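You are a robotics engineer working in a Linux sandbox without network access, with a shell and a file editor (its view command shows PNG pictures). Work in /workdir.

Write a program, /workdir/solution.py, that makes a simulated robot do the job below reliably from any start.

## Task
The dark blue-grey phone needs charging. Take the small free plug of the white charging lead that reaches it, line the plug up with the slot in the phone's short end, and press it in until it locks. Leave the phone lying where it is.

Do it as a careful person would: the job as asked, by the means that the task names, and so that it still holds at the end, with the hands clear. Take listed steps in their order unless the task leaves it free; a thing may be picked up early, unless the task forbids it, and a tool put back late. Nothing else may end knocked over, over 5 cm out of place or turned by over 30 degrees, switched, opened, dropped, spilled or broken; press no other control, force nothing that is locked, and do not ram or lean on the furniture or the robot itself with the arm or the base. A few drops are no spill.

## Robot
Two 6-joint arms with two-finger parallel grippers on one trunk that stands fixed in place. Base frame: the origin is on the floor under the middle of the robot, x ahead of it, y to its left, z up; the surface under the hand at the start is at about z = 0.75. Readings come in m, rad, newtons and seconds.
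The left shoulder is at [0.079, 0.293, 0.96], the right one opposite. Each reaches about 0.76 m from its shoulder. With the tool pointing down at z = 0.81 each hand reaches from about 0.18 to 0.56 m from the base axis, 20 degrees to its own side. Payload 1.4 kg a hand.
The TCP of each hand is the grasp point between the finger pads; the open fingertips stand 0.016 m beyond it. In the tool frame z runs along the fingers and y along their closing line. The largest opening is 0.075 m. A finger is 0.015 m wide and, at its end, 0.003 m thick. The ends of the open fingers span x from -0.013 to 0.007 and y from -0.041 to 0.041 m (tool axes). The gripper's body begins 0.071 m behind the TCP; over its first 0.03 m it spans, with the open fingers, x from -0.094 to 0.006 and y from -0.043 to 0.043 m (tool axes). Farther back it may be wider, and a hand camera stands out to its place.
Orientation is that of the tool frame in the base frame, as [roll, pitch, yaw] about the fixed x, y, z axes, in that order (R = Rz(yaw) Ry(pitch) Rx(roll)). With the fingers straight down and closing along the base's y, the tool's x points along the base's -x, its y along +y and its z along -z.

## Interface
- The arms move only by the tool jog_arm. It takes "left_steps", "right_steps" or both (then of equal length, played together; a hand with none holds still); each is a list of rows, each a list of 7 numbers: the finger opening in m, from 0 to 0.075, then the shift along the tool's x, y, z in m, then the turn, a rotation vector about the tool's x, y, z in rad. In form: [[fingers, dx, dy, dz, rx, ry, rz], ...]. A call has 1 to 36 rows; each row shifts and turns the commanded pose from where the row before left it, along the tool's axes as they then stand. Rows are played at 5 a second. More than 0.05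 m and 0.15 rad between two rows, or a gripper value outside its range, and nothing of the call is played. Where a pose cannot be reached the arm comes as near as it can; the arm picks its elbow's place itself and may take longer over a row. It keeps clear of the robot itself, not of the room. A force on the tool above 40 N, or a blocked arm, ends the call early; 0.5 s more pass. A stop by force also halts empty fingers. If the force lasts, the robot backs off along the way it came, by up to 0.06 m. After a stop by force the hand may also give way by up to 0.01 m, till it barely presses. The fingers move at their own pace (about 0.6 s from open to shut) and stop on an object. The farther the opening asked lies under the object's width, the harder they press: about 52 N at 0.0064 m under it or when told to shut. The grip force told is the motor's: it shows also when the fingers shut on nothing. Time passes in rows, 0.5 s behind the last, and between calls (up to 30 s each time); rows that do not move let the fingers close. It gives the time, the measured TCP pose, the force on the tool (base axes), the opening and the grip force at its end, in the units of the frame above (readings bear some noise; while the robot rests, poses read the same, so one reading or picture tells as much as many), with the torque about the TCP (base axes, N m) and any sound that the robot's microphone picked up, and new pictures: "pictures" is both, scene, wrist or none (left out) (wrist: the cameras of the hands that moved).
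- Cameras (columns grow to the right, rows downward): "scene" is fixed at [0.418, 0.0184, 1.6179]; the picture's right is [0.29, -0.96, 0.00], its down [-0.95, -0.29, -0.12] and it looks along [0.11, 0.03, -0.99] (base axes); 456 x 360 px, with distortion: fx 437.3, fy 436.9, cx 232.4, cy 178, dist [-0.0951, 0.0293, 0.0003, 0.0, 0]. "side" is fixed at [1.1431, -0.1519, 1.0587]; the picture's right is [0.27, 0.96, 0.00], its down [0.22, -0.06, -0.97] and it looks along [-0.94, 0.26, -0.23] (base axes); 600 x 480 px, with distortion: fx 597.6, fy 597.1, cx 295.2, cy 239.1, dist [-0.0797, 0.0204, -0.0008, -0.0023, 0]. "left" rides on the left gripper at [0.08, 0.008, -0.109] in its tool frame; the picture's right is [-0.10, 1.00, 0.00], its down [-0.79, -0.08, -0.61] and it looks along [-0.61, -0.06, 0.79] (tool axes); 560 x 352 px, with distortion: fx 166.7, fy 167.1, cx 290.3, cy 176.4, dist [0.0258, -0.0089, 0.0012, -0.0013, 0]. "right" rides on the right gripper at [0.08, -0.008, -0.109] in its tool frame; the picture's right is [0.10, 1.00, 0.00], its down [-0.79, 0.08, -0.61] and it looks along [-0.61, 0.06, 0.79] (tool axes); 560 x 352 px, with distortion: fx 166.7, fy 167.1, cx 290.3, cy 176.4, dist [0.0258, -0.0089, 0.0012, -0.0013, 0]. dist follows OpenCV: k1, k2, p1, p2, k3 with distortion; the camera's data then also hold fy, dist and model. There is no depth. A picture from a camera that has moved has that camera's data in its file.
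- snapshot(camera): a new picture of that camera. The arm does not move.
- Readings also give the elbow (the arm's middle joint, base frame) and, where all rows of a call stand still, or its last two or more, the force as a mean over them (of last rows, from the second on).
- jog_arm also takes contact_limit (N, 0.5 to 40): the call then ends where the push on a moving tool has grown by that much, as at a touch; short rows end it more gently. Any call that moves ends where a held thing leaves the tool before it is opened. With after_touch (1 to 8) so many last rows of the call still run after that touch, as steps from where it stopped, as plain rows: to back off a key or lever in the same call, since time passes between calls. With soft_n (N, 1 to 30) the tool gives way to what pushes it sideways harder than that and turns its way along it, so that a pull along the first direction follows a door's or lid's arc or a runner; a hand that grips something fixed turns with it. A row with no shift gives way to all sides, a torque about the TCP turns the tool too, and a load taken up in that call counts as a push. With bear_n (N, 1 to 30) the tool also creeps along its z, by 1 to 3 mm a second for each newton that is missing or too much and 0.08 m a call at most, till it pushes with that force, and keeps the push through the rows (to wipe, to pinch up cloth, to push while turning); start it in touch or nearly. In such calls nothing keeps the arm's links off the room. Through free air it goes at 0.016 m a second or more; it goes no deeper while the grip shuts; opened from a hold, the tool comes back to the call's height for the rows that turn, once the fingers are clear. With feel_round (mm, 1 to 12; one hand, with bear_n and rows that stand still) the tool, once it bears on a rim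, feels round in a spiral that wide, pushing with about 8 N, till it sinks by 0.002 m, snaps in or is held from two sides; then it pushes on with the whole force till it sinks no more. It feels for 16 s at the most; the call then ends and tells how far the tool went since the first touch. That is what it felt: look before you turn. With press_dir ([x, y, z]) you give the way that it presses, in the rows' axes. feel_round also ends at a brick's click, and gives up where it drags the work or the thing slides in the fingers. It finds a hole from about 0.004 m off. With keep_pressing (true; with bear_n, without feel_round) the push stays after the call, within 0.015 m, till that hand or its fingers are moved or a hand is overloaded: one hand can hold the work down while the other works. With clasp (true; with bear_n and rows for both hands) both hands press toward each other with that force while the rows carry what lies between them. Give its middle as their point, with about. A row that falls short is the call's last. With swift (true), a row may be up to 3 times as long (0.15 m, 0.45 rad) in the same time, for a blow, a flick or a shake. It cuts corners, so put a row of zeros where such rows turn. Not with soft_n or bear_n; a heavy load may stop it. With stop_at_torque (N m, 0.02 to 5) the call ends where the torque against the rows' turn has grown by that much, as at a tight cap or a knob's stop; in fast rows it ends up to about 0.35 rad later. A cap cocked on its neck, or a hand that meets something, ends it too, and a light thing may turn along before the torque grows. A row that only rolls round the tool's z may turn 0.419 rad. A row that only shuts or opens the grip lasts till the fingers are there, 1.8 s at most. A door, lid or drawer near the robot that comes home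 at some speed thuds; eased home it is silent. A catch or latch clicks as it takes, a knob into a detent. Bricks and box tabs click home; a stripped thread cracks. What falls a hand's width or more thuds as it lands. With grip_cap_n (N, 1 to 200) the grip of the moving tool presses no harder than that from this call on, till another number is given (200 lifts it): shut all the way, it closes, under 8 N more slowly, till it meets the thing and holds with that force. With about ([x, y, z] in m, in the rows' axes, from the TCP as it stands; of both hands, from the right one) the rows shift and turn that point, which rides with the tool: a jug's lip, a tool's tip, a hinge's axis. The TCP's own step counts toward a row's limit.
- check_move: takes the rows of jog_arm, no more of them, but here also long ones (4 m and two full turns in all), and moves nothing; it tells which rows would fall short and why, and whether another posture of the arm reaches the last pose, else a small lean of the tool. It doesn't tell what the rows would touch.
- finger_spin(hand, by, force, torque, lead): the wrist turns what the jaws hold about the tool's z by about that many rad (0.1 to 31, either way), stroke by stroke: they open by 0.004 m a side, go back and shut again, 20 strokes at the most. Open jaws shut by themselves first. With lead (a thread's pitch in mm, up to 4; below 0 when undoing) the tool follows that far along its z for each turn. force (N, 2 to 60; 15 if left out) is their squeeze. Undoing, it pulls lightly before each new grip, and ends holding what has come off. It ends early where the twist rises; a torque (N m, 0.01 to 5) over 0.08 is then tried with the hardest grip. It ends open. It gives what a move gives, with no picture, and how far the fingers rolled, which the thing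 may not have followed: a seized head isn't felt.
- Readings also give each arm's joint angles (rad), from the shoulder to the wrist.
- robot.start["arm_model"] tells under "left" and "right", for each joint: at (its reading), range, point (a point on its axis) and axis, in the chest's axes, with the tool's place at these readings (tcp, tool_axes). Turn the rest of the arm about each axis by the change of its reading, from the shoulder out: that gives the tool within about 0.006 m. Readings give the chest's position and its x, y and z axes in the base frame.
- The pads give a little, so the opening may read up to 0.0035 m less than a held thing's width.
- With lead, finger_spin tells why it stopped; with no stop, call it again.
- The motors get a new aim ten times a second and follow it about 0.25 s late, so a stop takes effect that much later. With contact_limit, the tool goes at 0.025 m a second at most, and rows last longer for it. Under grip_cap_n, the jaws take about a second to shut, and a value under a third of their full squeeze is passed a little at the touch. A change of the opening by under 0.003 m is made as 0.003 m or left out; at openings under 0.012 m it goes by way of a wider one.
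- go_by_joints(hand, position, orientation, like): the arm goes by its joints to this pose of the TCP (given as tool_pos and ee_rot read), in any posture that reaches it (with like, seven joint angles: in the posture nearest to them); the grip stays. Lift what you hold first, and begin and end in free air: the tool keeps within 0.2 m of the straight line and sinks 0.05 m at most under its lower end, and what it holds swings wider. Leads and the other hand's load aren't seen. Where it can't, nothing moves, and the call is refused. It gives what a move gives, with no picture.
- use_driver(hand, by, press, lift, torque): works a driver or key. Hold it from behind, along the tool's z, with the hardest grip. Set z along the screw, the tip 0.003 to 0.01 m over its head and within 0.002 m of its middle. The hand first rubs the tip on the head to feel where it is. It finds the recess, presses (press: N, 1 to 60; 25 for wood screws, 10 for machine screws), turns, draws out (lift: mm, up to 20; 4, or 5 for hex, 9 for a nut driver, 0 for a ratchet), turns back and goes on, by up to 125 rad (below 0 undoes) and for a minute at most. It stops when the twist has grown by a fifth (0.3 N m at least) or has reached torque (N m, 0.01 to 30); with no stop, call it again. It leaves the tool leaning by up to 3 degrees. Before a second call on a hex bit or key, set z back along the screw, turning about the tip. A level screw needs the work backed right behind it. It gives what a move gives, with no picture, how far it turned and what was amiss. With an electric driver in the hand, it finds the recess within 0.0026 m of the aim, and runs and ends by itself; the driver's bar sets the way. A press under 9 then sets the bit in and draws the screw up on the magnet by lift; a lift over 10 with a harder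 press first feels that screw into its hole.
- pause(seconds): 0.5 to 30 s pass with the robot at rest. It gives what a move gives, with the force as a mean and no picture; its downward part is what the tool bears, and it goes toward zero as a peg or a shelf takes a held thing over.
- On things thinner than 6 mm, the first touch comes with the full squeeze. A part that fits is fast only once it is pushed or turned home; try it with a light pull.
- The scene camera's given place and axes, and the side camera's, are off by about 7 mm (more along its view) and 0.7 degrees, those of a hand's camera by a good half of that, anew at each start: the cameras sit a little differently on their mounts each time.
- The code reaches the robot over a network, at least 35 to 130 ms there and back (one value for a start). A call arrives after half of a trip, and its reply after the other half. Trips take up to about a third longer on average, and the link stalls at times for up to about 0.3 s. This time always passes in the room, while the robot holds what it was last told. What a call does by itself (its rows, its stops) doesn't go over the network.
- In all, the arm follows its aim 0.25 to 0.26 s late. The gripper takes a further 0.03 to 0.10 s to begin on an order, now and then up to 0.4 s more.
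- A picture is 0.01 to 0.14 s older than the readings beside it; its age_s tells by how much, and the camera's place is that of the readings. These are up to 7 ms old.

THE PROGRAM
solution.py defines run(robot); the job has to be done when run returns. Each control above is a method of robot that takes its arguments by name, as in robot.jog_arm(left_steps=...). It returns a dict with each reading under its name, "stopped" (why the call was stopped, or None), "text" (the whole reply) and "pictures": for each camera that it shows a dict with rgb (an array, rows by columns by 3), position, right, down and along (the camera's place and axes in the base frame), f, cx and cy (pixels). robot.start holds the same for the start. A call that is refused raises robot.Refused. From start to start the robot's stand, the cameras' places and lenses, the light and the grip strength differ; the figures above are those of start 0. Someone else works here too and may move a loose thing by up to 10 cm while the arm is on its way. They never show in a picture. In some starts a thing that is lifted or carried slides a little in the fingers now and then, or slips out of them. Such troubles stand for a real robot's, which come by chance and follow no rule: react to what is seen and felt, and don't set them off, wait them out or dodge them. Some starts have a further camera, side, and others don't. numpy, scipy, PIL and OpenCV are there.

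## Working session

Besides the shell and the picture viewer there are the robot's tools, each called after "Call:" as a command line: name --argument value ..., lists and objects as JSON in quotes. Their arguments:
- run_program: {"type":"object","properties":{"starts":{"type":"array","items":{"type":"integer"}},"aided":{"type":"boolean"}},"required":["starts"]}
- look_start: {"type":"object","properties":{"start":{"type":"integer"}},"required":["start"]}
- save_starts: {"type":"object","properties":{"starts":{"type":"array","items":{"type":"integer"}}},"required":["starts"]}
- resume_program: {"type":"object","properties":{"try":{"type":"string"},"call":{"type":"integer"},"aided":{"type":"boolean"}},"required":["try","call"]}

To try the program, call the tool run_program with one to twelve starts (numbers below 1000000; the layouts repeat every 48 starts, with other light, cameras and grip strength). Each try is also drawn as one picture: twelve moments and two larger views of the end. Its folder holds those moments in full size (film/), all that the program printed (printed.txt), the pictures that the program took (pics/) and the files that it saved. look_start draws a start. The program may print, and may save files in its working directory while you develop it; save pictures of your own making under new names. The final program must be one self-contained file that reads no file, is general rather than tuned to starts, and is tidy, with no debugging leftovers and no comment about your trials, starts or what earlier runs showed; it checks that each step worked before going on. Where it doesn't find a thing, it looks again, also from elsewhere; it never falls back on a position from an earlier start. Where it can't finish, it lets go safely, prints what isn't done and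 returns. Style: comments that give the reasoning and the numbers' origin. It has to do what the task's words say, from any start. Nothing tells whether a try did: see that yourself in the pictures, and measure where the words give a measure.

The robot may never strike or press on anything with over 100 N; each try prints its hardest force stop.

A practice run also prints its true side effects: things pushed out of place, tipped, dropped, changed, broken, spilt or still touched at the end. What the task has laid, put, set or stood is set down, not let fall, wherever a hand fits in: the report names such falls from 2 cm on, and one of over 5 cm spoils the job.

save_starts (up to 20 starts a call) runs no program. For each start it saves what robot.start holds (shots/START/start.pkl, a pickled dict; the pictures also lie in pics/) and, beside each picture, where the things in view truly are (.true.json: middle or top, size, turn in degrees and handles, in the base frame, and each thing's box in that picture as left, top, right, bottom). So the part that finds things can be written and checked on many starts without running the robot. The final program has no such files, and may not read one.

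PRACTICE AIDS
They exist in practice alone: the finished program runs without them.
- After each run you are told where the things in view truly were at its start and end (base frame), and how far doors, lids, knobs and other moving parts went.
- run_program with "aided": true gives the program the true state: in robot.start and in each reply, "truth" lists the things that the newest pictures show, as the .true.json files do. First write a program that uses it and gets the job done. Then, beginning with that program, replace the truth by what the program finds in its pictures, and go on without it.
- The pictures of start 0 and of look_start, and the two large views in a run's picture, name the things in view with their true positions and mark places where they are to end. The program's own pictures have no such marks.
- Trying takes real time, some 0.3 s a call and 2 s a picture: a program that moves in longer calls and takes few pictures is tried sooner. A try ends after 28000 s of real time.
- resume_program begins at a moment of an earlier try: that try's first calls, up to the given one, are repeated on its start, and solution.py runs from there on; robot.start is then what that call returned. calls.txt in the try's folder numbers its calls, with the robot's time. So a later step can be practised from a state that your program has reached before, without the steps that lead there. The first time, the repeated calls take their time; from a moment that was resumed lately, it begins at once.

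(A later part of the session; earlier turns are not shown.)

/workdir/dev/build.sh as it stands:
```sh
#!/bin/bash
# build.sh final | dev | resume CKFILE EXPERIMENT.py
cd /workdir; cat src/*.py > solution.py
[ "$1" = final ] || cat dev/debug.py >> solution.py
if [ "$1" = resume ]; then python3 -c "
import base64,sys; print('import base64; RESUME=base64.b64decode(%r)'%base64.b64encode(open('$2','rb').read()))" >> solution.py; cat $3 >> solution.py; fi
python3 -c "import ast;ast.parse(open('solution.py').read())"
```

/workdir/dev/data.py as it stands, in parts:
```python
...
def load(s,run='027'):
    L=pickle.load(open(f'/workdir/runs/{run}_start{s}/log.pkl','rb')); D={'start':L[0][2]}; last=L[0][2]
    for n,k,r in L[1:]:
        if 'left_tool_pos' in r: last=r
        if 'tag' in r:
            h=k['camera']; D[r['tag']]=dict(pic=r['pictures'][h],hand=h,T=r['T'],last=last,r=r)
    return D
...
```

```bash
cd /workdir; cat src/50_job.py
```

```text
# ---------------------------------------------------------------- the job

# The lean of the tool, in degrees. More lean gives more reach, but from about 50
# on the hand's camera touches the table.
LEAN = 44.0
# The fingers take the plug this far behind its tip: on the body, and far enough
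# back to stay clear of the phone when the plug is home.
GRIP_BEHIND_TIP = 0.0205
# Where the phone is held, from its middle towards the camera end: on the last of
# the straight sides, past the buttons and as far as can be from the other hand.
HOLD_AT = 0.054
# The height at which hand and camera clear the phone, and a slip of the plug is harmless.
CARRY_HEIGHT = 0.035
# The plug meets the slot turned by this many degrees, corner first.
SLANT = 10.0
# The plug's catch gives at about 16 N. From 21 N on, an outstretched arm yields so
# far that the robot takes it for blocked.
PUSH = 19.0
ATTEMPTS = 8


class Job:
    def __init__(self, robot):
        self.world = World()
        self.body = Body(robot, self.world)
        self.plug_hand = self.phone_hand = None
        # Which hand holds the plug, and the pose of the plug's tip in that hand.
        self.carrier = self.tip_in_hand = None
        # The joint angles at which the phone is held.
        self.hold = None

    # -------- poses

    @property
    def phone(self):
        return self.world.frame("phone")

    @property
    def near_side(self):
        """1 if the phone's y axis points towards the robot, else -1."""
        return -np.sign(self.phone[0, 1])

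    def grip_pose(self, hand, height=0.0):
        """Where a hand takes the plug as it lies now, or a pose above that."""
        lean = LEAN
        if hand == self.plug_hand:
            # Lean with the plug's nose, so that the plug is level at the usual lean.
            lean += min(np.degrees(self.world.part("plug")[3]), 4)
        place = [PLUG_TIP[0] - GRIP_BEHIND_TIP, 0, self.world.plug_floor - TABLE + height]
        return hand_pose(self.world.level_frame("plug"), place, lean)

    def inserting_pose(self):
        """About where the hand is as the plug goes home."""
        return hand_pose(self.phone, SLOT * [1, 0, 0] - [GRIP_BEHIND_TIP, 0, 0], LEAN)

    def hold_pose(self, height=0.0, aside=0.0):
        return hand_pose(self.phone, [HOLD_AT, aside, height], LEAN, 180)

    def tip_at(self, offset, heading=0.0, pitch=0.0, roll=0.0):
        """The pose of the carrying hand that puts the plug's tip so far from the slot."""
        axes = Rotation.from_euler("xyz", [roll, -pitch, heading], degrees=True).as_matrix()
        return self.phone @ pose(SLOT + offset, axes) @ inv(self.tip_in_hand)

    def tip_now(self):
        """The carried plug's tip as seen from the slot, in the phone's axes."""
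        return (inv(self.phone) @ self.body.where(self.carrier) @ self.tip_in_hand)[:3, 3] - SLOT

    def waiting_pose(self):
        """Where the plug is carried to: before the slot, or to a spot that both arms reach."""
        side = self.near_side
        if self.carrier == self.plug_hand:
            return self.tip_at([-0.025, 0, CARRY_HEIGHT - SLOT[2]], -SLANT * side)
        return hand_pose(self.phone, [-0.05, 0.08 * side, CARRY_HEIGHT], LEAN, -75 * side)

    # -------- looking

    def raise_hand(self, hand, height=0.06):
        goal = self.body.where(hand)
        if goal[2, 3] < TABLE + 0.7 * height:
            goal[2, 3] = TABLE + height
            self.body.travel({hand: goal}, 0.06)

    def park(self, spread=0.0):
        """Take the hands up and out to the sides, clear of the work and of the scene camera's view."""
        goals = {}
        for hand, side in zip(HANDS, (1, -1)):
            self.raise_hand(hand)
            place = [0.34, side * (0.27 + spread), TABLE + 0.17]
            goals[hand] = hand_pose(np.eye(4), place, 25, -15 * side)
        self.body.travel(goals)

    def survey(self):
        """Find phone and plug from above, and share out the work between the hands."""
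        for spread in (0.0, 0.07):
            self.park(spread)
            view = self.body.view("scene")
            if self.world.survey_phone(view) and self.world.survey_plug(view):
                break
        else:
            raise Setback("the phone or the plug is not to be seen")
        self.plug_hand, self.phone_hand = sorted(
            HANDS, key=lambda hand: self.body.arms[hand].shortfall(self.inserting_pose()))

    def hover_over_plug(self, hand):
        """Two looks from different heights, which also tell how the plug is tipped."""
        body, plug = self.body, self.world.level_frame("plug")
        # The first is steep, where the phone's back mirrors least, and from so far
        # back that all the phone shows: the picture begins 5.5 cm behind the fingertips.
        corners = carry(inv(plug) @ self.phone, PHONE_CORNERS)
        back = np.clip(-corners[:, 0].min() - 0.055, 0, 0.07)
        body.arms[hand].told_opening = WIDE_OPEN
        body.travel({hand: body.arms[hand].eased(hand_pose(plug, [-back, 0, 0.07], 28))})
        body.look(hand, "plug")
        body.arms[hand].told_opening = 0.036
        body.travel({hand: self.grip_pose(hand, 0.05)}, 0.08)
        body.look(hand, "plug")

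    # -------- the plug

    def grip_plug(self, hand):
        body, plug = self.body, self.world.part("plug")
        # Whatever the pictures say, the plug's nose cannot point into the table.
        plug[3] = max(plug[3], 0)
        body.travel({hand: self.grip_pose(hand, 0.012)}, 0.04)
        body.settle(hand, self.grip_pose(hand, 0.010), [0.002, 0.003, 0.005], 2)
        height = min(body.touch_down(hand, self.grip_pose(hand)) - 0.001, 0.002)
        body.settle(hand, self.grip_pose(hand, height), [0.0015, 0.003, 0.0025], 4)
        body.set_fingers(hand, 0.0)
        # The fingers centre the plug and turn it their way; the rest stays as it lay.
        tip = inv(body.where(hand)) @ self.world.frame("plug") @ pose(PLUG_TIP)
        ahead = tip[:3, 0] * [1, 0, 1] / norm(tip[[0, 2], 0])
        axes = np.c_[ahead, [0, 1, 0], np.cross(ahead, [0, 1, 0])]
        self.carrier, self.tip_in_hand = hand, pose(tip[:3, 3] * [1, 0, 1], axes)
        self.check_grip()

    def check_grip(self):
        # The pads give by up to 3.5 mm; on the sleeve or on edge they would shut to 7 mm.
        if not PLUG_WIDTH - 0.0035 < self.body.arms[self.carrier].opening < PLUG_WIDTH + 0.001:
            raise Setback("the fingers do not hold the plug by its body")

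    def carry_plug(self):
        body, hand = self.body, self.carrier
        if self.world.plug_depth() > -0.003:
            # The tip may still be in the mouth of the slot.
            body.travel({hand: self.tip_at([-0.012, 0, 0.001])}, 0.02)
        self.raise_hand(hand, CARRY_HEIGHT + self.world.plug_floor - TABLE)
        self.check_grip()
        body.travel({hand: self.waiting_pose()}, 0.08)
        self.check_grip()

    def lay_plug(self):
        """Set the plug down under the hand, and let go of it."""
        body, hand = self.body, self.carrier
        goal = body.where(hand)
        if goal[2, 3] > TABLE + 0.015:
            goal[2, 3] = TABLE + 0.012
            body.travel({hand: goal}, 0.04)
        goal[2, 3] = TABLE - 0.002
        body.touch_down(hand, goal)
        self.let_go_of_plug()

    def let_go_of_plug(self):
        hand = self.carrier
        self.body.relax(hand)
        self.body.set_fingers(hand, 0.036)
        self.carrier = None
        self.raise_hand(hand, 0.05)

    # -------- the phone

    def hold_phone(self):
        """Take the phone by its sides at the camera end, and press it on the table."""
        body, hand = self.body, self.phone_hand
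        arm, aside = body.arms[hand], 0.0
        arm.told_opening = WIDE_OPEN
        body.travel({hand: arm.eased(self.hold_pose(0.07))})
        body.look(hand, "phone")
        for _ in range(4):
            body.travel({hand: self.hold_pose(0.03, aside)}, 0.06)
            body.look(hand, "phone")
            # The open fingers clear the phone by only 1.5 mm a side.
            body.travel({hand: self.hold_pose(0.016, aside)}, 0.04)
            body.settle(hand, self.hold_pose(0.014, aside), [0.003, 0.0006, 0.003])
            body.touch_down(hand, self.hold_pose(0, aside))
            landed = (inv(self.phone) @ body.where(hand))[:3, 3]
            if landed[2] < PHONE_HEIGHT / 2:
                break
            # A finger stands on the phone's rim: aim off against the drift next time.
            aside = np.clip(aside - landed[1], -0.003, 0.003)
        opening = body.set_fingers(hand, 0.0)
        self.hold = arm.joints
        if abs(opening - PHONE_WIDTH + 0.001) > 0.003:
            raise Setback("the fingers do not hold the phone by its sides")
        self.ease_reach()
        body.play({hand: np.linspace(arm.told, self.holding(np.zeros(3)), 7)[1:]})
        # The grip has shifted the phone a little.
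        self.world.doubt("phone", [0.002, 0.002, 0.02])

    def ease_reach(self):
        """If the plug's arm would be too straight at the slot, turn the phone by a few degrees.

        Each degree about the holding fingers gains 4 mm of reach and shifts the phone by 1 mm.
        """
        body, hand = self.body, self.phone_hand
        grip, step, angle = body.where(hand), -np.radians(self.near_side), 0.0
        things = ["phone", "plug"] if self.world.plug_depth() > 0 else ["phone"]
        while abs(angle) < np.radians(8):
            joints = body.joints_for(self.plug_hand, self.inserting_pose(), near=Arm.ELBOW_UP)
            if joints[Arm.ELBOW] > Arm.STEADY_ELBOW:
                break
            angle += step
            for thing in things:
                self.world.swing(thing, grip[:3, 3], step)
        if angle:
            # Turn before bearing down, while the table's friction is small.
            self.hold = body.joints_for(hand, moved(grip, np.r_[0, 0, 0, angle * UP]))
            lightly = self.hold + body.yielding(hand, self.hold, -2 * UP)
            body.play({hand: np.linspace(body.arms[hand].told, lightly, 7)[1:]})

    def holding(self, push):
        """The command with which the phone is held against a push at its slot.

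        The arms are far too soft to stand against a push unaided. The hand bears on
        the table with 13 N, whose friction takes a good part; it answers the rest.
        """
        body, hand = self.body, self.phone_hand
        answer, slot = -0.68 * push * [1, 1, 0], carry(self.phone, SLOT)
        return (self.hold + body.yielding(hand, self.hold, -13 * UP)
                + body.yielding(hand, self.hold, answer, slot))

    def let_go_of_phone(self):
        hand = self.phone_hand
        self.body.relax(hand)
        self.body.set_fingers(hand, WIDE_OPEN)
        self.hold = None
        self.raise_hand(hand)

    # -------- plugging in

    def press(self, *stages):
        """Go through stages of (rows, angles, force), the plug's tip staying where it is.

        The angles are the plug's heading, pitch and roll; they and the force are in
        the phone's frame.
        """
        body, tip = self.body, self.tip_now()
        at = carry(self.phone, SLOT + tip)
        paths = {hand: [body.arms[hand].told] for hand in HANDS}
        for rows, angles, force in stages:
            joints = body.joints_for(self.plug_hand, self.tip_at(tip, *angles))
            push = self.phone[:3, :3] @ force
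            ends = {self.plug_hand: joints + body.yielding(self.plug_hand, joints, push, at),
                    self.phone_hand: self.holding(push)}
            for hand, end in ends.items():
                paths[hand] += list(np.linspace(paths[hand][-1], end, rows + 1)[1:])
        body.play({hand: path[1:] for hand, path in paths.items()}, rest=False)
        self.check_grip()
        # The arms' give alone moves the reading by up to 20 mm ahead and 8 mm aside or up.
        if np.any(np.abs(self.tip_now()) > [0.028, 0.013, 0.013]):
            raise Setback("the plug slid past the slot")

    def rock(self, rows, middle, swing, force):
        """Rock the plug once round a direction, by so many degrees, under a steady force."""
        quarters = np.array([(1, 0, 1), (0, -1, 0), (-1, 0, -1), (0, 1, 0)])
        self.press(*[(rows, middle + quarter * swing, force) for quarter in quarters])

    def feel_into_slot(self):
        """Hook a corner of the tip into the slot, then swing the plug straight.

        The slot leaves a straight tip under 0.5 mm of play, finer than these arms
        can aim. A corner drops in from anywhere along the slot.
        """
        body, hand, side = self.body, self.plug_hand, self.near_side
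        # Aim short of the slot's middle: from there a miss is made good by the slide.
        slant, aside = -SLANT * side, -0.0025 * side

        def nose_down(gap, height):
            return self.tip_at([-gap, aside, height], slant, -4)

        body.look(hand, "phone")
        body.travel({hand: nose_down(0.008, 0.009)}, 0.04)
        height = min(body.touch_down(hand, nose_down(0.008, -0.002)), 0.003)
        # How far the plug stands out of the fingers is known to 4 mm only.
        for gap in (0.004, 0.0, -0.004):
            body.settle(hand, nose_down(gap, height - 0.003), [0.002, 0.0012, 0.003], 3)
        self.press((2, (slant, -4), (3, 0, -3)), (3, (slant, -4), (7, 0, -3)))
        # With the fingertips on the table, nodding takes the tip across the slot's height.
        for sideways in (0, 2):
            force = (6, sideways * side, -3)
            self.press((8, (slant, 6), force), (7, (slant, -3), force))
        # Slide the corner to the slot's end, which brings the whole tip before the slot,
        # and straighten by stages. Rocking frees the tip wherever it binds on the lips.
        for share, push, sideways in ((1, 5, 3), (1, 5, 4.5), (1, 5, 6), (0.7, 5, 6),
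                                      (0.4, 5, 5), (0.2, 7, 4), (0, 10, 2)):
            self.rock(2, (share * slant, 0, 0), (0, 2, 4), (push, sideways * side, -0.7))

    def press_home(self):
        """Push harder and harder until the plug snaps in.

        It wedges half way unless it is straight to about a degree, which is finer than
        it can be aimed. So it is rocked through all directions near straight, and goes
        deeper each time it passes the right one. The push tips it down by 2 degrees.
        """
        self.body.heard_snap = False
        self.press((4, (0, 2), (12, 0, 0)))
        for push, heading, nod in ((14, 0, 3), (16, 0, 3), (18, 0, 4), (PUSH, 0, 5),
                                   (PUSH, 2, 5), (PUSH, -2, 5), (PUSH, 0, 5)):
            self.rock(4, (heading, 2, 0), (1, nod, 1.5), (push, 0, 0))
            if self.body.heard_snap:
                break
        self.press((3, (0, 2), (push, 0, 0)), (8, (0, 2), (0, 0, 0)))

    def seated(self):
        """Whether the plug lies home, by the newest look and by ear."""
        depth = self.world.plug_depth()
        # The catch begins about half way in, and the pictures tell depth to about 1 mm.
        return depth > (METAL_LENGTH / 2 if self.body.heard_snap else METAL_LENGTH - 0.0012)

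    def attempt(self):
        """Take the job from however things lie to its end."""
        self.survey()
        if self.body.arms[self.plug_hand].shortfall(self.grip_pose(self.plug_hand)) > max(
                0.001, self.body.arms[self.phone_hand].shortfall(self.grip_pose(self.phone_hand))):
            self.hover_over_plug(self.phone_hand)
            self.grip_plug(self.phone_hand)
            self.carry_plug()
            self.lay_plug()
            self.survey()
        hand = self.plug_hand
        self.hover_over_plug(hand)
        if self.seated():
            return
        if self.world.plug_depth() > 0.0015:
            # It sticks in the slot, which has lined it up: grip it afresh and press on.
            self.hold_phone()
            self.world.doubt("plug", [0.002, 0.002, 0.02, 0.0])
            self.body.look(hand, "plug")
            self.grip_plug(hand)
        else:
            self.grip_plug(hand)
            self.carry_plug()
            self.hold_phone()
            self.feel_into_slot()
        self.press_home()
        self.let_go_of_plug()
        self.let_go_of_phone()
        if not self.body.heard_snap:
            raise Setback("the plug has not locked")
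        self.survey()
        if not self.seated():
            raise Setback("the plug is not in the slot")

    def let_go(self):
        """After a setback: set the plug down, release the phone, and doubt the hands' errors."""
        if self.carrier:
            in_air = self.body.where(self.carrier)[2, 3] > TABLE + 0.02
            if in_air and self.body.arms[self.carrier].opening > 0.002:
                self.body.travel({self.carrier: self.waiting_pose()}, 0.08)
                self.lay_plug()
            else:
                self.let_go_of_plug()
        if self.hold is not None:
            self.let_go_of_phone()
        for hand in HANDS:
            self.raise_hand(hand)
            self.world.restart(hand, 0.0)


def run(robot):
    job, trouble = Job(robot), None
    for _ in range(ATTEMPTS):
        try:
            if trouble:
                job.let_go()
            job.attempt()
            trouble = None
            break
        except Setback as setback:
            trouble = str(setback)
            print("Setback:", trouble)
    for _ in range(3):
        try:
            job.let_go()
            job.park()
            break
        except Setback as setback:
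            print("Setback while clearing the hands:", setback)
    print(f"Not done: the plug is not locked in the phone ({trouble})." if trouble else "Plugged in.")
```

```bash
cd /workdir; cat dev/debug.py; cat dev/sum.py; ls runs | tail -20; dev/build.sh dev
```

```text
# ================= dev only: logging =================
import pickle, functools, traceback
LOG=[]; TXT=[]; CUR={'job':None,'T':{},'n':0}
def say(*a): TXT.append(' '.join(str(x) for x in a))
def f1(v,k=1e3): return '['+' '.join(f'{x*k:.1f}' for x in v)+']'
def truth_line():
    T=CUR['T']; a,p=T.get('phone lead plug'),T.get('phone')
    if not a or not p: return ''
    P=pose([*p['centre'][:2],TABLE],turn(np.radians(p['yaw']+270)*UP))
    y,t=np.radians(a['yaw']+90),np.radians(a['tilt']-90); tip=np.array(a['centre'])+.0165*np.array([np.cos(y)*np.cos(t),np.sin(y)*np.cos(t),np.sin(t)])
    return f"T tip {f1(carry(inv(P),tip)-SLOT)} y{(a['yaw']-p['yaw'])%360-180:.0f} p{a['tilt']-90:.0f} ph {f1(p['centre'])} {p['yaw']%360-180:.0f} {p.get('tilt')} z{a['foot_top_z'][0]*1e3-750:.0f}-{a['foot_top_z'][1]*1e3-750:.0f}/{p['foot_top_z'][1]*1e3-750:.0f}"
class Spy:
    def __init__(s,r): s.r=r; s.start=r.start; s.Refused=r.Refused; s.up(r.start)
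    def up(s,r):
        for t in r.get('truth',[]): CUR['T'][t['name']]=t
    def __getattr__(s,name):
        def call(**k):
            r=getattr(s.r,name)(**k); s.up(r); CUR['n']+=1; job=CUR['job']
            LOG.append((name,k,dict(r,T=dict(CUR['T']),state=job and job.world.state.copy())))
            if name=='jog_arm':
                o=[]
                for h in HANDS:
                    if h+'_steps' in k:
                        a=job.body.arms[h]; a.read(r); W=inv(job.phone)@job.body.where(h); e=Rotation.from_matrix(W[:3,:3]@np.diag([-1.,1,-1])).as_euler('yxz',degrees=True)
                        o.append(f"{h[0]}{len(k[h+'_steps'])} {f1(W[:3,3])} l{-e[0]:.1f} r{e[1]:.1f} h{e[2]:.1f} lead {(1e3*(a.told-a.joints)).round().astype(int)} d{norm(a.forward(a.told)[0][:3,3]-a.reading[:3,3])*1e3:.0f} q3 {a.joints[2]:.2f} F{r[h+'_wrist_force']} w{a.opening*1e3:.1f}".replace(', ',' '))
                if job.carrier and job.tip_in_hand is not None: o.append('tip '+f1(job.tip_now()))
                say(f"  {CUR['n']:3} t{r['t']:.0f}",*o,truth_line(),*[l for l in r['text'].split('\n') if not l.startswith(('left_','right_','chest','t:','left joints','right joints','stops so'))])
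            else: say(f"  {CUR['n']:3}",name,k)
            return r
        return call
def traced(cls,name,show=False,keep=False):
    f=getattr(cls,name)
    @functools.wraps(f)
    def g(self,*a,**k):
        say(name,*[str(x).replace('np.float64','').replace('array','') for x in a[-1:] if isinstance(x,(str,tuple))])
        if keep:
            j=CUR['job']; r,j.body.robot=j.body.robot,None
            pickle.dump((j,CUR['n'],CUR['T']),open(f"ck_{CUR['n']:03}_{name}.pkl",'wb')) if False else open(f"ck_{CUR['n']:03}_{name}.pkl",'wb').write(freeze(j)); j.body.robot=r
        r=f(self,*a,**k)
        if show: say('     ->',r)
        return r
    setattr(cls,name,g)
def freeze(j):
    d=lambda o,skip=():{k:v for k,v in vars(o).items() if k not in skip}
    return pickle.dumps((d(j,('world','body')),d(j.world),{h:d(a) for h,a in j.body.arms.items()},CUR['n'],CUR['T']))
def thaw(robot,blob):
    j=Job(robot); a,w,arms,CUR['n'],T=pickle.loads(blob); vars(j).update(a); vars(j.world).update(w); CUR['T']={**T,**CUR['T']}
    for h in arms: vars(j.body.arms[h]).update(arms[h]); j.body.arms[h].read(robot.start)
    return j
for n in [n for n,v in vars(Job).items() if callable(v) and not n.startswith('_') and not n.endswith(('_pose','tip_at','tip_now','check_grip','holding','find','rock'))]:
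    traced(Job,n,keep=n in('hold_phone','feel_into_slot','press_home','grip_plug','carry_plug'))
traced(Body,'settle'); traced(Job,'seated',True); traced(Body,'touch_down')
_fit=fit_outline
BEST=[]
def fit_outline(view,outline,cam_of,x,C,seed=0):
    r0=_fit(view,outline,cam_of,x,C,seed)
    if seed==0: BEST.clear()
    BEST.append(r0)
    if len(x)>6 and seed<5: return r0
    r=max(BEST,key=lambda f:f[2])
    say('      fit',outline.__name__,f'{r[2]:.2f}',f'{min(b[2] for b in BEST):.2f}',f"depth {CUR['job'].world.plug_depth()*1e3:.1f}",*([' '.join(h[0].upper()+f1((e:=difference(CUR['job'].world.truly(a,r[0]),a.reading))[:3])+f1(e[3:],57.3) for h,a in CUR['job'].body.arms.items())+f" ph {f1(r[0][24:26])} {r[0][26]*57.3:.1f} plug {f1(r[0][27:29])}{f1(r[0][29:],57.3)}"] if len(x)>6 else [f1(r[0])])); return r0
_init=Job.__init__
def init(self,robot): _init(self,robot); CUR['job']=self
Job.__init__=init
_run=run
def run(robot):
    try:
        if 'RESUME' in globals(): experiment(thaw(Spy(robot),RESUME))
        else: _run(Spy(robot))
    except Exception: say(traceback.format_exc()); print(traceback.format_exc()[-600:])
    finally:
        open('trace.txt','w').write('\n'.join(TXT)+'\n'); pickle.dump(LOG,open('log.pkl','wb'))
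import sys,glob,re,os
def steps(d):
    out=[];cur=None
    for l in open(d+'/trace.txt'):
        if not l.startswith(' '): out.append([l.strip(),[]])
        elif out: out[-1][1].append(l.rstrip())
    return out
def tip(l):
    m=re.search(r'T tip \[(.*?)\] (y\S+) (p\S+)',l); e=re.search(r' tip \[(.*?)\] T',l)
    return (f"({m[1]} {m[2]} {m[3]})" if m else '')+(f"e({e[1]})" if e and '-e' in sys.argv else '')
for d in sorted(glob.glob(f'/workdir/runs/{sys.argv[1]}*'),key=lambda d:int(d.split('start')[1])):
    txt=open(d+'/trace.txt').read(); S=steps(d)
    fits=re.findall(r'fit (\w\w)\w+ (\d\.\d\d)',txt); low=[a+b for a,b in fits if float(b)<.8]
    st=re.findall(r'^ +(\d+) t.*?(stopped in row \d+ \((\w+) hand\): .{22}|would meet the other arm|out of reach)',txt,re.M)
    pr=[]; 
    for i,(n,ls) in enumerate(S):
        ls=[l for l in ls if re.match(r' +\d+ t',l)]
        if n.startswith('press (') and ls: pr.append(ls[-1].split()[0]+tip(ls[-1])+('SNAP' if 'snap' in ls[-1] else ''))
    n=re.findall(r'^ +(\d+) t(\d+)',txt,re.M)[-1]
    print(os.path.basename(d),n,'HO' if 'lay_plug' in txt else '','SNAP' if 'heard: snap' in txt else 'no snap',open(d+'/printed.txt').read().strip().replace('\n',' / ')[:400],'| low',*low,'| stops',*[f"{a}:{b[15:]}" for a,b,c in st])
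    if '-p' in sys.argv: print('     ',*pr)
044_start41
044_start46
045_start13
045_start17
045_start18
045_start19
045_start20
045_start21
045_start22
045_start23
045_start24
045_start25
045_start26
045_start33
046_start15
046_start20
046_start25
046_start27
046_start30
046_start68
```

Call:
run_program --starts '[1028,2029,3031,4032,5034,6036,7037,8038,9039,10040,11042,12043]' --aided true

```text
start 1028: the program ran to its end; ended at 147 s after 81 calls; force stops 0; side effects: none; picture: runs/047_start1028/film.png
truly, at the start (base frame, m): phone lead plug middle [0.64, 0.13, 0.753], turned -90.0 degrees; phone middle [0.58, 0.063, 0.754], turned -180.0 degrees
truly, at the end (base frame, m): phone lead plug middle [0.568, -0.015, 0.754], turned -4.0 degrees; phone middle [0.574, 0.068, 0.754], turned 176.0 degrees; ink pad middle [0.584, -0.397, 0.757], turned -94.0 degrees; ink pad lid middle [0.66, -0.403, 0.753], turned to 179.5 degrees (shut 0.0, open 180.0); storage box lid middle [0.737, 0.416, 0.827], turned to 182.3 degrees (shut 0.0, open 182.0)
truly, parts that move: ink pad lid turns from 0 (shut) to 180 (open) degrees: 179.5 at the start, 179.5 to 179.5 on the way, 179.5 at the end; storage box lid turns from 0 (shut) to 182 (open) degrees: 182.3 at the start, 182.3 to 182.3 on the way, 182.3 at the end
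Plugged in.

start 2029: the program ran to its end; ended at 107 s after 62 calls; force stops 0; side effects: none; picture: runs/047_start2029/film.png
truly, at the start (base frame, m): phone lead plug middle [0.54, 0.08, 0.753], turned -90.0 degrees; phone middle [0.48, 0.013, 0.754], turned -180.0 degrees; storage box lid middle [0.637, 0.366, 0.827], turned to 182.3 degrees (shut 0.0, open 182.0); ink pad middle [0.484, -0.447, 0.757], turned -94.0 degrees
truly, at the end (base frame, m): phone lead plug middle [0.48, -0.069, 0.754], turned 0.0 degrees; phone middle [0.479, 0.015, 0.754], turned -180.0 degrees; ink pad middle [0.484, -0.447, 0.757], turned -94.0 degrees; storage box lid middle [0.637, 0.366, 0.827], turned to 182.3 degrees (shut 0.0, open 182.0); ink pad lid middle [0.56, -0.453, 0.753], turned to 179.5 degrees (shut 0.0, open 180.0); storage box middle [0.628, 0.511, 0.798], turned -87.0 degrees; rubber stamp middle [0.7, -0.43, 0.789], turned -82.0 degrees
truly, parts that move: storage box lid turns from 0 (shut) to 182 (open) degrees: 182.3 at the start, 182.3 to 182.3 on the way, 182.3 at the end; ink pad lid turns from 0 (shut) to 180 (open) degrees: 179.5 at the start, 179.5 to 179.5 on the way, 179.5 at the end
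Plugged in.

start 3031: the program ran to its end; ended at 146 s after 80 calls; force stops 0; side effects: none; picture: runs/047_start3031/film.png
truly, at the start (base frame, m): phone lead plug middle [0.64, 0.08, 0.753], turned -90.0 degrees; phone middle [0.58, 0.013, 0.754], turned 180.0 degrees; storage box lid middle [0.737, 0.366, 0.827], turned to 182.3 degrees (shut 0.0, open 182.0)
truly, at the end (base frame, m): phone lead plug middle [0.577, -0.067, 0.754], turned 0.0 degrees; phone middle [0.576, 0.017, 0.754], turned -180.0 degrees; ink pad middle [0.584, -0.448, 0.757], turned -94.0 degrees; ink pad lid middle [0.66, -0.453, 0.753], turned to 179.5 degrees (shut 0.0, open 180.0); storage box lid middle [0.737, 0.366, 0.827], turned to 182.3 degrees (shut 0.0, open 182.0)
truly, parts that move: storage box lid turns from 0 (shut) to 182 (open) degrees: 182.3 at the start, 182.3 to 182.3 on the way, 182.3 at the end; ink pad lid turns from 0 (shut) to 180 (open) degrees: 179.5 at the start, 179.5 to 179.5 on the way, 179.5 at the end
Plugged in.

start 4032: the program ran to its end; ended at 170 s after 91 calls; force stops 0; side effects: none; picture: runs/047_start4032/film.png
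truly, at the start (base frame, m): phone lead plug middle [0.64, 0.13, 0.753], turned -90.0 degrees; phone middle [0.58, 0.063, 0.754], turned 180.0 degrees
truly, at the end (base frame, m): phone lead plug middle [0.568, -0.015, 0.754], turned -5.0 degrees; phone middle [0.575, 0.067, 0.754], turned 175.0 degrees; ink pad middle [0.584, -0.398, 0.757], turned -94.0 degrees; ink pad lid middle [0.66, -0.403, 0.753], turned to 179.5 degrees (shut 0.0, open 180.0); storage box lid middle [0.737, 0.416, 0.827], turned to 182.3 degrees (shut 0.0, open 182.0)
truly, parts that move: ink pad lid turns from 0 (shut) to 180 (open) degrees: 179.5 at the start, 179.5 to 179.5 on the way, 179.5 at the end; storage box lid turns from 0 (shut) to 182 (open) degrees: 182.3 at the start, 182.3 to 182.3 on the way, 182.3 at the end
Plugged in.

start 5034: the program ran to its end; ended at 139 s after 79 calls; force stops 0; side effects: none; picture: runs/047_start5034/film.png
truly, at the start (base frame, m): phone lead plug middle [0.59, 0.08, 0.753], turned -90.0 degrees; phone middle [0.53, 0.013, 0.754], turned 180.0 degrees; ink pad middle [0.534, -0.448, 0.757], turned -94.0 degrees
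truly, at the end (base frame, m): phone lead plug middle [0.529, -0.068, 0.754], turned 1.0 degrees; phone middle [0.527, 0.015, 0.754], turned -179.0 degrees; ink pad middle [0.534, -0.448, 0.757], turned -94.0 degrees; storage box lid middle [0.687, 0.366, 0.827], turned to 182.3 degrees (shut 0.0, open 182.0); ink pad lid middle [0.61, -0.453, 0.753], turned to 179.5 degrees (shut 0.0, open 180.0); storage box middle [0.678, 0.511, 0.798], turned -87.0 degrees
truly, parts that move: storage box lid turns from 0 (shut) to 182 (open) degrees: 182.3 at the start, 182.3 to 182.3 on the way, 182.3 at the end; ink pad lid turns from 0 (shut) to 180 (open) degrees: 179.5 at the start, 179.5 to 179.5 on the way, 179.5 at the end
Plugged in.

start 6036: the program ran to its end; ended at 110 s after 62 calls; force stops 0; side effects: none; picture: runs/047_start6036/film.png
truly, at the start (base frame, m): phone lead plug middle [0.54, 0.08, 0.753], turned -90.0 degrees; phone middle [0.48, 0.013, 0.754], turned 180.0 degrees; storage box lid middle [0.637, 0.366, 0.827], turned to 182.3 degrees (shut 0.0, open 182.0)
truly, at the end (base frame, m): phone lead plug middle [0.478, -0.069, 0.754], turned 1.0 degrees; phone middle [0.477, 0.014, 0.754], turned -179.0 degrees; ink pad middle [0.484, -0.448, 0.757], turned -94.0 degrees; storage box lid middle [0.637, 0.366, 0.827], turned to 182.3 degrees (shut 0.0, open 182.0); ink pad lid middle [0.56, -0.453, 0.753], turned to 179.5 degrees (shut 0.0, open 180.0); storage box middle [0.628, 0.511, 0.798], turned -87.0 degrees; rubber stamp middle [0.7, -0.43, 0.789], turned -82.0 degrees
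truly, parts that move: storage box lid turns from 0 (shut) to 182 (open) degrees: 182.3 at the start, 182.3 to 182.3 on the way, 182.3 at the end; ink pad lid turns from 0 (shut) to 180 (open) degrees: 179.5 at the start, 179.5 to 179.5 on the way, 179.5 at the end
Plugged in.

start 7037: the program ran to its end; ended at 147 s after 81 calls; force stops 0; side effects: none; picture: runs/047_start7037/film.png
truly, at the start (base frame, m): phone lead plug middle [0.59, 0.08, 0.753], turned -90.0 degrees; phone middle [0.53, 0.013, 0.754], turned 180.0 degrees
truly, at the end (base frame, m): phone lead plug middle [0.53, -0.069, 0.754], turned 1.0 degrees; phone middle [0.529, 0.014, 0.754], turned -179.0 degrees; ink pad middle [0.534, -0.448, 0.757], turned -94.0 degrees; ink pad lid middle [0.61, -0.453, 0.753], turned to 179.5 degrees (shut 0.0, open 180.0); storage box lid middle [0.687, 0.366, 0.827], turned to 182.3 degrees (shut 0.0, open 182.0)
truly, parts that move: ink pad lid turns from 0 (shut) to 180 (open) degrees: 179.5 at the start, 179.5 to 179.5 on the way, 179.5 at the end; storage box lid turns from 0 (shut) to 182 (open) degrees: 182.3 at the start, 182.3 to 182.3 on the way, 182.3 at the end
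Plugged in.

start 8038: the program ran to its end; ended at 163 s after 88 calls; force stops 0; side effects: none; picture: runs/047_start8038/film.png
truly, at the start (base frame, m): phone lead plug middle [0.64, 0.08, 0.753], turned -90.0 degrees; phone middle [0.58, 0.013, 0.754], turned 180.0 degrees; ink pad middle [0.584, -0.448, 0.757], turned -94.0 degrees; storage box lid middle [0.737, 0.366, 0.827], turned to 182.3 degrees (shut 0.0, open 182.0)
truly, at the end (base frame, m): phone lead plug middle [0.579, -0.067, 0.754], turned 0.0 degrees; phone middle [0.579, 0.016, 0.754], turned 180.0 degrees; ink pad middle [0.584, -0.448, 0.757], turned -94.0 degrees; ink pad lid middle [0.66, -0.453, 0.753], turned to 179.5 degrees (shut 0.0, open 180.0); storage box lid middle [0.737, 0.366, 0.827], turned to 182.3 degrees (shut 0.0, open 182.0)
truly, parts that move: storage box lid turns from 0 (shut) to 182 (open) degrees: 182.3 at the start, 182.3 to 182.3 on the way, 182.3 at the end; ink pad lid turns from 0 (shut) to 180 (open) degrees: 179.5 at the start, 179.5 to 179.5 on the way, 179.5 at the end
Plugged in.

start 9039: the program ran to its end; ended at 175 s after 93 calls; force stops 0; side effects: none; picture: runs/047_start9039/film.png
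truly, at the start (base frame, m): phone lead plug middle [0.64, 0.13, 0.753], turned -90.0 degrees; phone middle [0.58, 0.063, 0.754], turned 180.0 degrees; ink pad middle [0.584, -0.398, 0.757], turned -94.0 degrees
truly, at the end (base frame, m): phone lead plug middle [0.577, -0.018, 0.754], turned -1.0 degrees; phone middle [0.578, 0.065, 0.754], turned 179.0 degrees; ink pad middle [0.584, -0.398, 0.757], turned -94.0 degrees; ink pad lid middle [0.66, -0.403, 0.753], turned to 179.5 degrees (shut 0.0, open 180.0); storage box lid middle [0.737, 0.416, 0.827], turned to 182.3 degrees (shut 0.0, open 182.0)
truly, parts that move: ink pad lid turns from 0 (shut) to 180 (open) degrees: 179.5 at the start, 179.5 to 179.5 on the way, 179.5 at the end; storage box lid turns from 0 (shut) to 182 (open) degrees: 182.3 at the start, 182.3 to 182.3 on the way, 182.3 at the end
Plugged in.

start 10040: the program ran to its end; ended at 126 s after 65 calls; force stops 0; side effects: none; picture: runs/047_start10040/film.png
truly, at the start (base frame, m): phone lead plug middle [0.54, 0.08, 0.753], turned -90.0 degrees; phone middle [0.48, 0.013, 0.754], turned 180.0 degrees; storage box lid middle [0.637, 0.366, 0.827], turned to 182.3 degrees (shut 0.0, open 182.0)
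truly, at the end (base frame, m): phone lead plug middle [0.479, -0.069, 0.754], turned 0.0 degrees; phone middle [0.479, 0.014, 0.754], turned -180.0 degrees; ink pad middle [0.484, -0.448, 0.757], turned -94.0 degrees; storage box lid middle [0.637, 0.366, 0.827], turned to 182.3 degrees (shut 0.0, open 182.0); ink pad lid middle [0.56, -0.453, 0.753], turned to 179.5 degrees (shut 0.0, open 180.0); storage box middle [0.628, 0.511, 0.798], turned -87.0 degrees; rubber stamp middle [0.7, -0.43, 0.789], turned -82.0 degrees
truly, parts that move: storage box lid turns from 0 (shut) to 182 (open) degrees: 182.3 at the start, 182.3 to 182.3 on the way, 182.3 at the end; ink pad lid turns from 0 (shut) to 180 (open) degrees: 179.5 at the start, 179.5 to 179.5 on the way, 179.5 at the end
Plugged in.

start 11042: the program ran to its end; ended at 160 s after 88 calls; force stops 0; side effects: none; picture: runs/047_start11042/film.png
truly, at the start (base frame, m): phone lead plug middle [0.64, 0.08, 0.753], turned -90.0 degrees; phone middle [0.58, 0.013, 0.754], turned 180.0 degrees
truly, at the end (base frame, m): phone lead plug middle [0.575, -0.064, 0.754], turned -2.0 degrees; phone middle [0.578, 0.019, 0.754], turned 178.0 degrees; ink pad middle [0.584, -0.448, 0.757], turned -94.0 degrees; ink pad lid middle [0.66, -0.453, 0.753], turned to 179.5 degrees (shut 0.0, open 180.0); storage box lid middle [0.737, 0.366, 0.827], turned to 182.3 degrees (shut 0.0, open 182.0)
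truly, parts that move: ink pad lid turns from 0 (shut) to 180 (open) degrees: 179.5 at the start, 179.5 to 179.5 on the way, 179.5 at the end; storage box lid turns from 0 (shut) to 182 (open) degrees: 182.3 at the start, 182.3 to 182.3 on the way, 182.3 at the end
Plugged in.

start 12043: the program ran to its end; ended at 144 s after 80 calls; force stops 0; side effects: none; picture: runs/047_start12043/film.png
truly, at the start (base frame, m): phone lead plug middle [0.59, 0.08, 0.753], turned -90.0 degrees; phone middle [0.53, 0.013, 0.754], turned 180.0 degrees; ink pad middle [0.534, -0.448, 0.757], turned -94.0 degrees
truly, at the end (base frame, m): phone lead plug middle [0.529, -0.068, 0.754], turned 1.0 degrees; phone middle [0.528, 0.015, 0.754], turned -179.0 degrees; ink pad middle [0.534, -0.448, 0.757], turned -94.0 degrees; storage box lid middle [0.687, 0.366, 0.827], turned to 182.3 degrees (shut 0.0, open 182.0); ink pad lid middle [0.61, -0.453, 0.753], turned to 179.5 degrees (shut 0.0, open 180.0); storage box middle [0.678, 0.511, 0.798], turned -87.0 degrees
truly, parts that move: ink pad lid turns from 0 (shut) to 180 (open) degrees: 179.5 at the start, 179.5 to 179.5 on the way, 179.5 at the end; storage box lid turns from 0 (shut) to 182 (open) degrees: 182.3 at the start, 182.3 to 182.3 on the way, 182.3 at the end
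Plugged in.
```

```bash
cd /workdir; python3 dev/sum.py 047
```

```text
047_start1028 ('81', '147') HO SNAP Plugged in. | low ph0.72 ph0.73 ph0.72 | stops
047_start2029 ('62', '107')  SNAP Plugged in. | low | stops
047_start3031 ('80', '146') HO SNAP Plugged in. | low ph0.78 | stops
047_start4032 ('91', '170') HO SNAP Plugged in. | low ph0.76 ph0.77 | stops
047_start5034 ('79', '139') HO SNAP Plugged in. | low | stops
047_start6036 ('62', '110')  SNAP Plugged in. | low | stops
047_start7037 ('81', '147') HO SNAP Plugged in. | low | stops
047_start8038 ('88', '163') HO SNAP Plugged in. | low | stops
047_start9039 ('93', '175') HO SNAP Plugged in. | low pl0.79 | stops
047_start10040 ('65', '126')  SNAP Plugged in. | low | stops
047_start11042 ('88', '160') HO SNAP Plugged in. | low | stops
047_start12043 ('80', '144') HO SNAP Plugged in. | low ph0.69 ph0.72 ph0.69 | stops
```

View /workdir/runs/047_start1028/film.png

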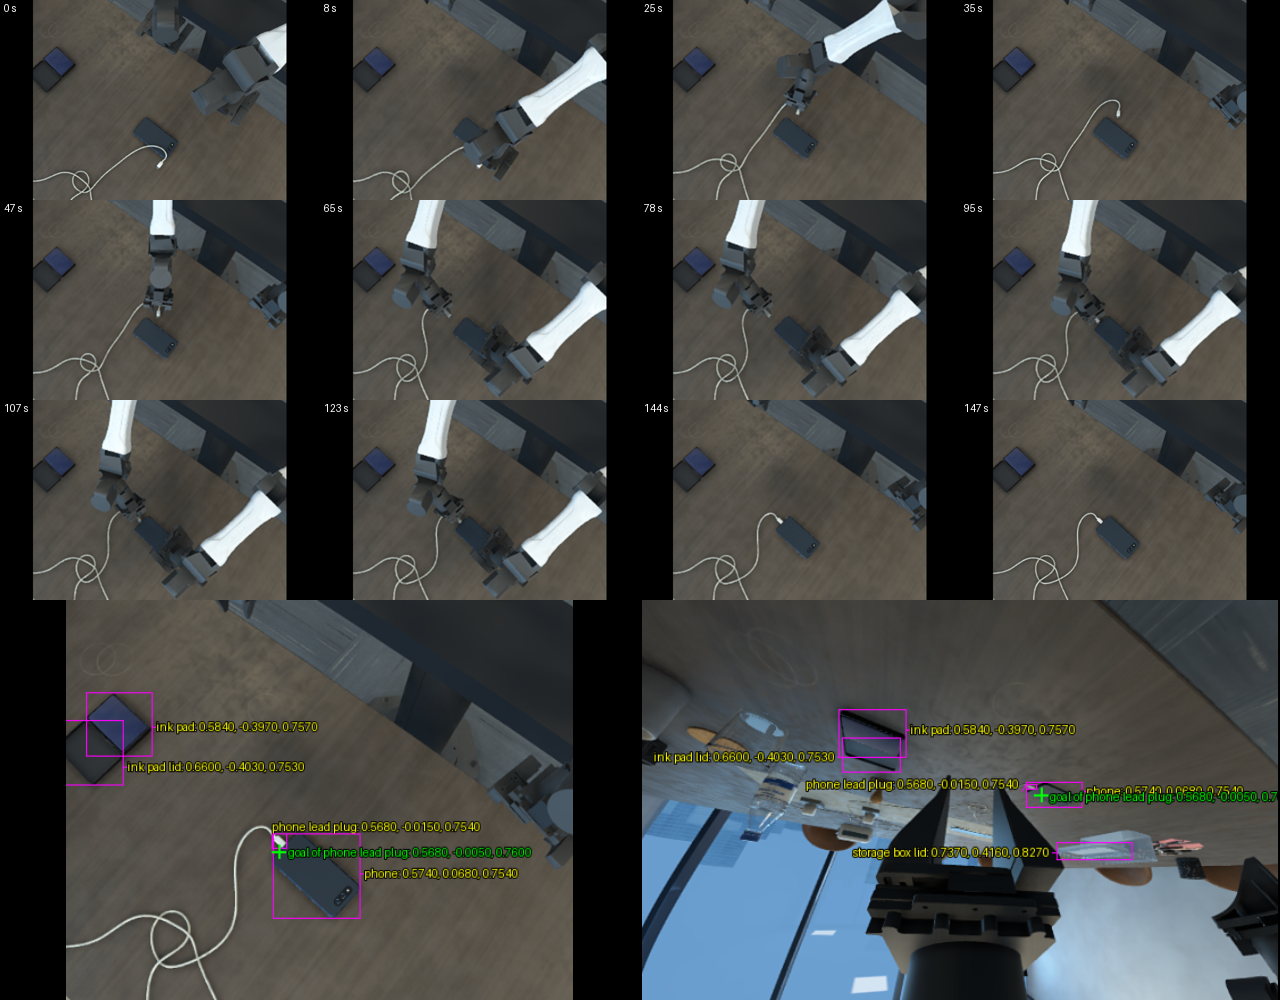

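```bash
cd /workdir; cat > dev/j1.py <<'E'
# did anything move before it was touched, or slide in the fingers while carried?
import glob,pickle,numpy as np,os,re
from scipy.spatial.transform import Rotation as R
for d in sorted(glob.glob('runs/04[4-7]_*')):
    L=pickle.load(open(d+'/log.pkl','rb'))
    p0=a0=None; pre=[0,0]; held={}; slides=[]; touched=False; side='side' in str(os.listdir(d+'/pics'))
    for name,k,r in L:
        T=r['T']; a,p=T.get('phone lead plug'),T.get('phone')
        if not a or not p or 'left_width' not in r: continue
        a_,p_=np.array(a['centre']),np.array(p['centre'])
        if a0 is None: a0,p0=a_,p_
        touched|=min(r['left_tool_pos'][2],r['right_tool_pos'][2])<0.785
        if not touched: pre=[max(pre[0],np.linalg.norm(a_-a0)),max(pre[1],np.linalg.norm(p_-p0))]
        for h in('left','right'):
            if 0.008<r[h+'_width']<0.013:
                rel=R.from_euler('xyz',r[h+'_ee_rot']).inv().apply(a_-np.array(r[h+'_tool_pos']))
                if h in held and a_[2]>0.765: slides.append(np.linalg.norm(rel-held[h]))
                held[h]=rel
            else: held.pop(h,None)
    print(os.path.basename(d),'moved before touch',np.round(np.array(pre)*1e3),'largest step in hand',round(max(slides or [0])*1e3))
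E
python3 dev/j1.py; python3 - <<'E'
import glob,pickle
n=s=0
for f in glob.glob('/workdir/shots/*/start.pkl'):
    d=pickle.load(open(f,'rb')); n+=1; s+='side' in d['pictures']
print(n,s)
E
```

```text
044_start13 moved before touch [0. 0.] largest step in hand 3
044_start14 moved before touch [0. 0.] largest step in hand 12
044_start15 moved before touch [0. 0.] largest step in hand 11
044_start17 moved before touch [0. 0.] largest step in hand 19
044_start33 moved before touch [0. 0.] largest step in hand 2
044_start35 moved before touch [0. 0.] largest step in hand 7
044_start41 moved before touch [0. 0.] largest step in hand 6
044_start46 moved before touch [0. 0.] largest step in hand 7
045_start13 moved before touch [0. 0.] largest step in hand 2
045_start17 moved before touch [0. 0.] largest step in hand 18
045_start18 moved before touch [0. 0.] largest step in hand 7
045_start19 moved before touch [0. 0.] largest step in hand 9
045_start20 moved before touch [0. 0.] largest step in hand 67
045_start21 moved before touch [0. 0.] largest step in hand 9
045_start22 moved before touch [0. 0.] largest step in hand 3
045_start23 moved before touch [0. 0.] largest step in hand 4
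045_start24 moved before touch [0. 0.] largest step in hand 5
045_start25 moved before touch [0. 0.] largest step in hand 12
045_start26 moved before touch [0. 0.] largest step in hand 2
045_start33 moved before touch [0. 0.] largest step in hand 2
046_start15 moved before touch [0. 0.] largest step in hand 12
046_start20 moved before touch [0. 0.] largest step in hand 13
046_start25 moved before touch [0. 0.] largest step in hand 11
046_start27 moved before touch [0. 0.] largest step in hand 4
046_start30 moved before touch [0. 0.] largest step in hand 6
046_start68 moved before touch [0. 0.] largest step in hand 15
047_start10040 moved before touch [0. 0.] largest step in hand 17
047_start1028 moved before touch [0. 0.] largest step in hand 14
047_start11042 moved before touch [0. 0.] largest step in hand 4
047_start12043 moved before touch [0. 0.] largest step in hand 4
047_start2029 moved before touch [0. 0.] largest step in hand 4
047_start3031 moved before touch [0. 0.] largest step in hand 16
047_start4032 moved before touch [0. 0.] largest step in hand 5
047_start5034 moved before touch [0. 0.] largest step in hand 9
047_start6036 moved before touch [0. 0.] largest step in hand 7
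047_start7037 moved before touch [0. 0.] largest step in hand 10
047_start8038 moved before touch [0. 0.] largest step in hand 4
047_start9039 moved before touch [0. 0.] largest step in hand 11
48 48
```

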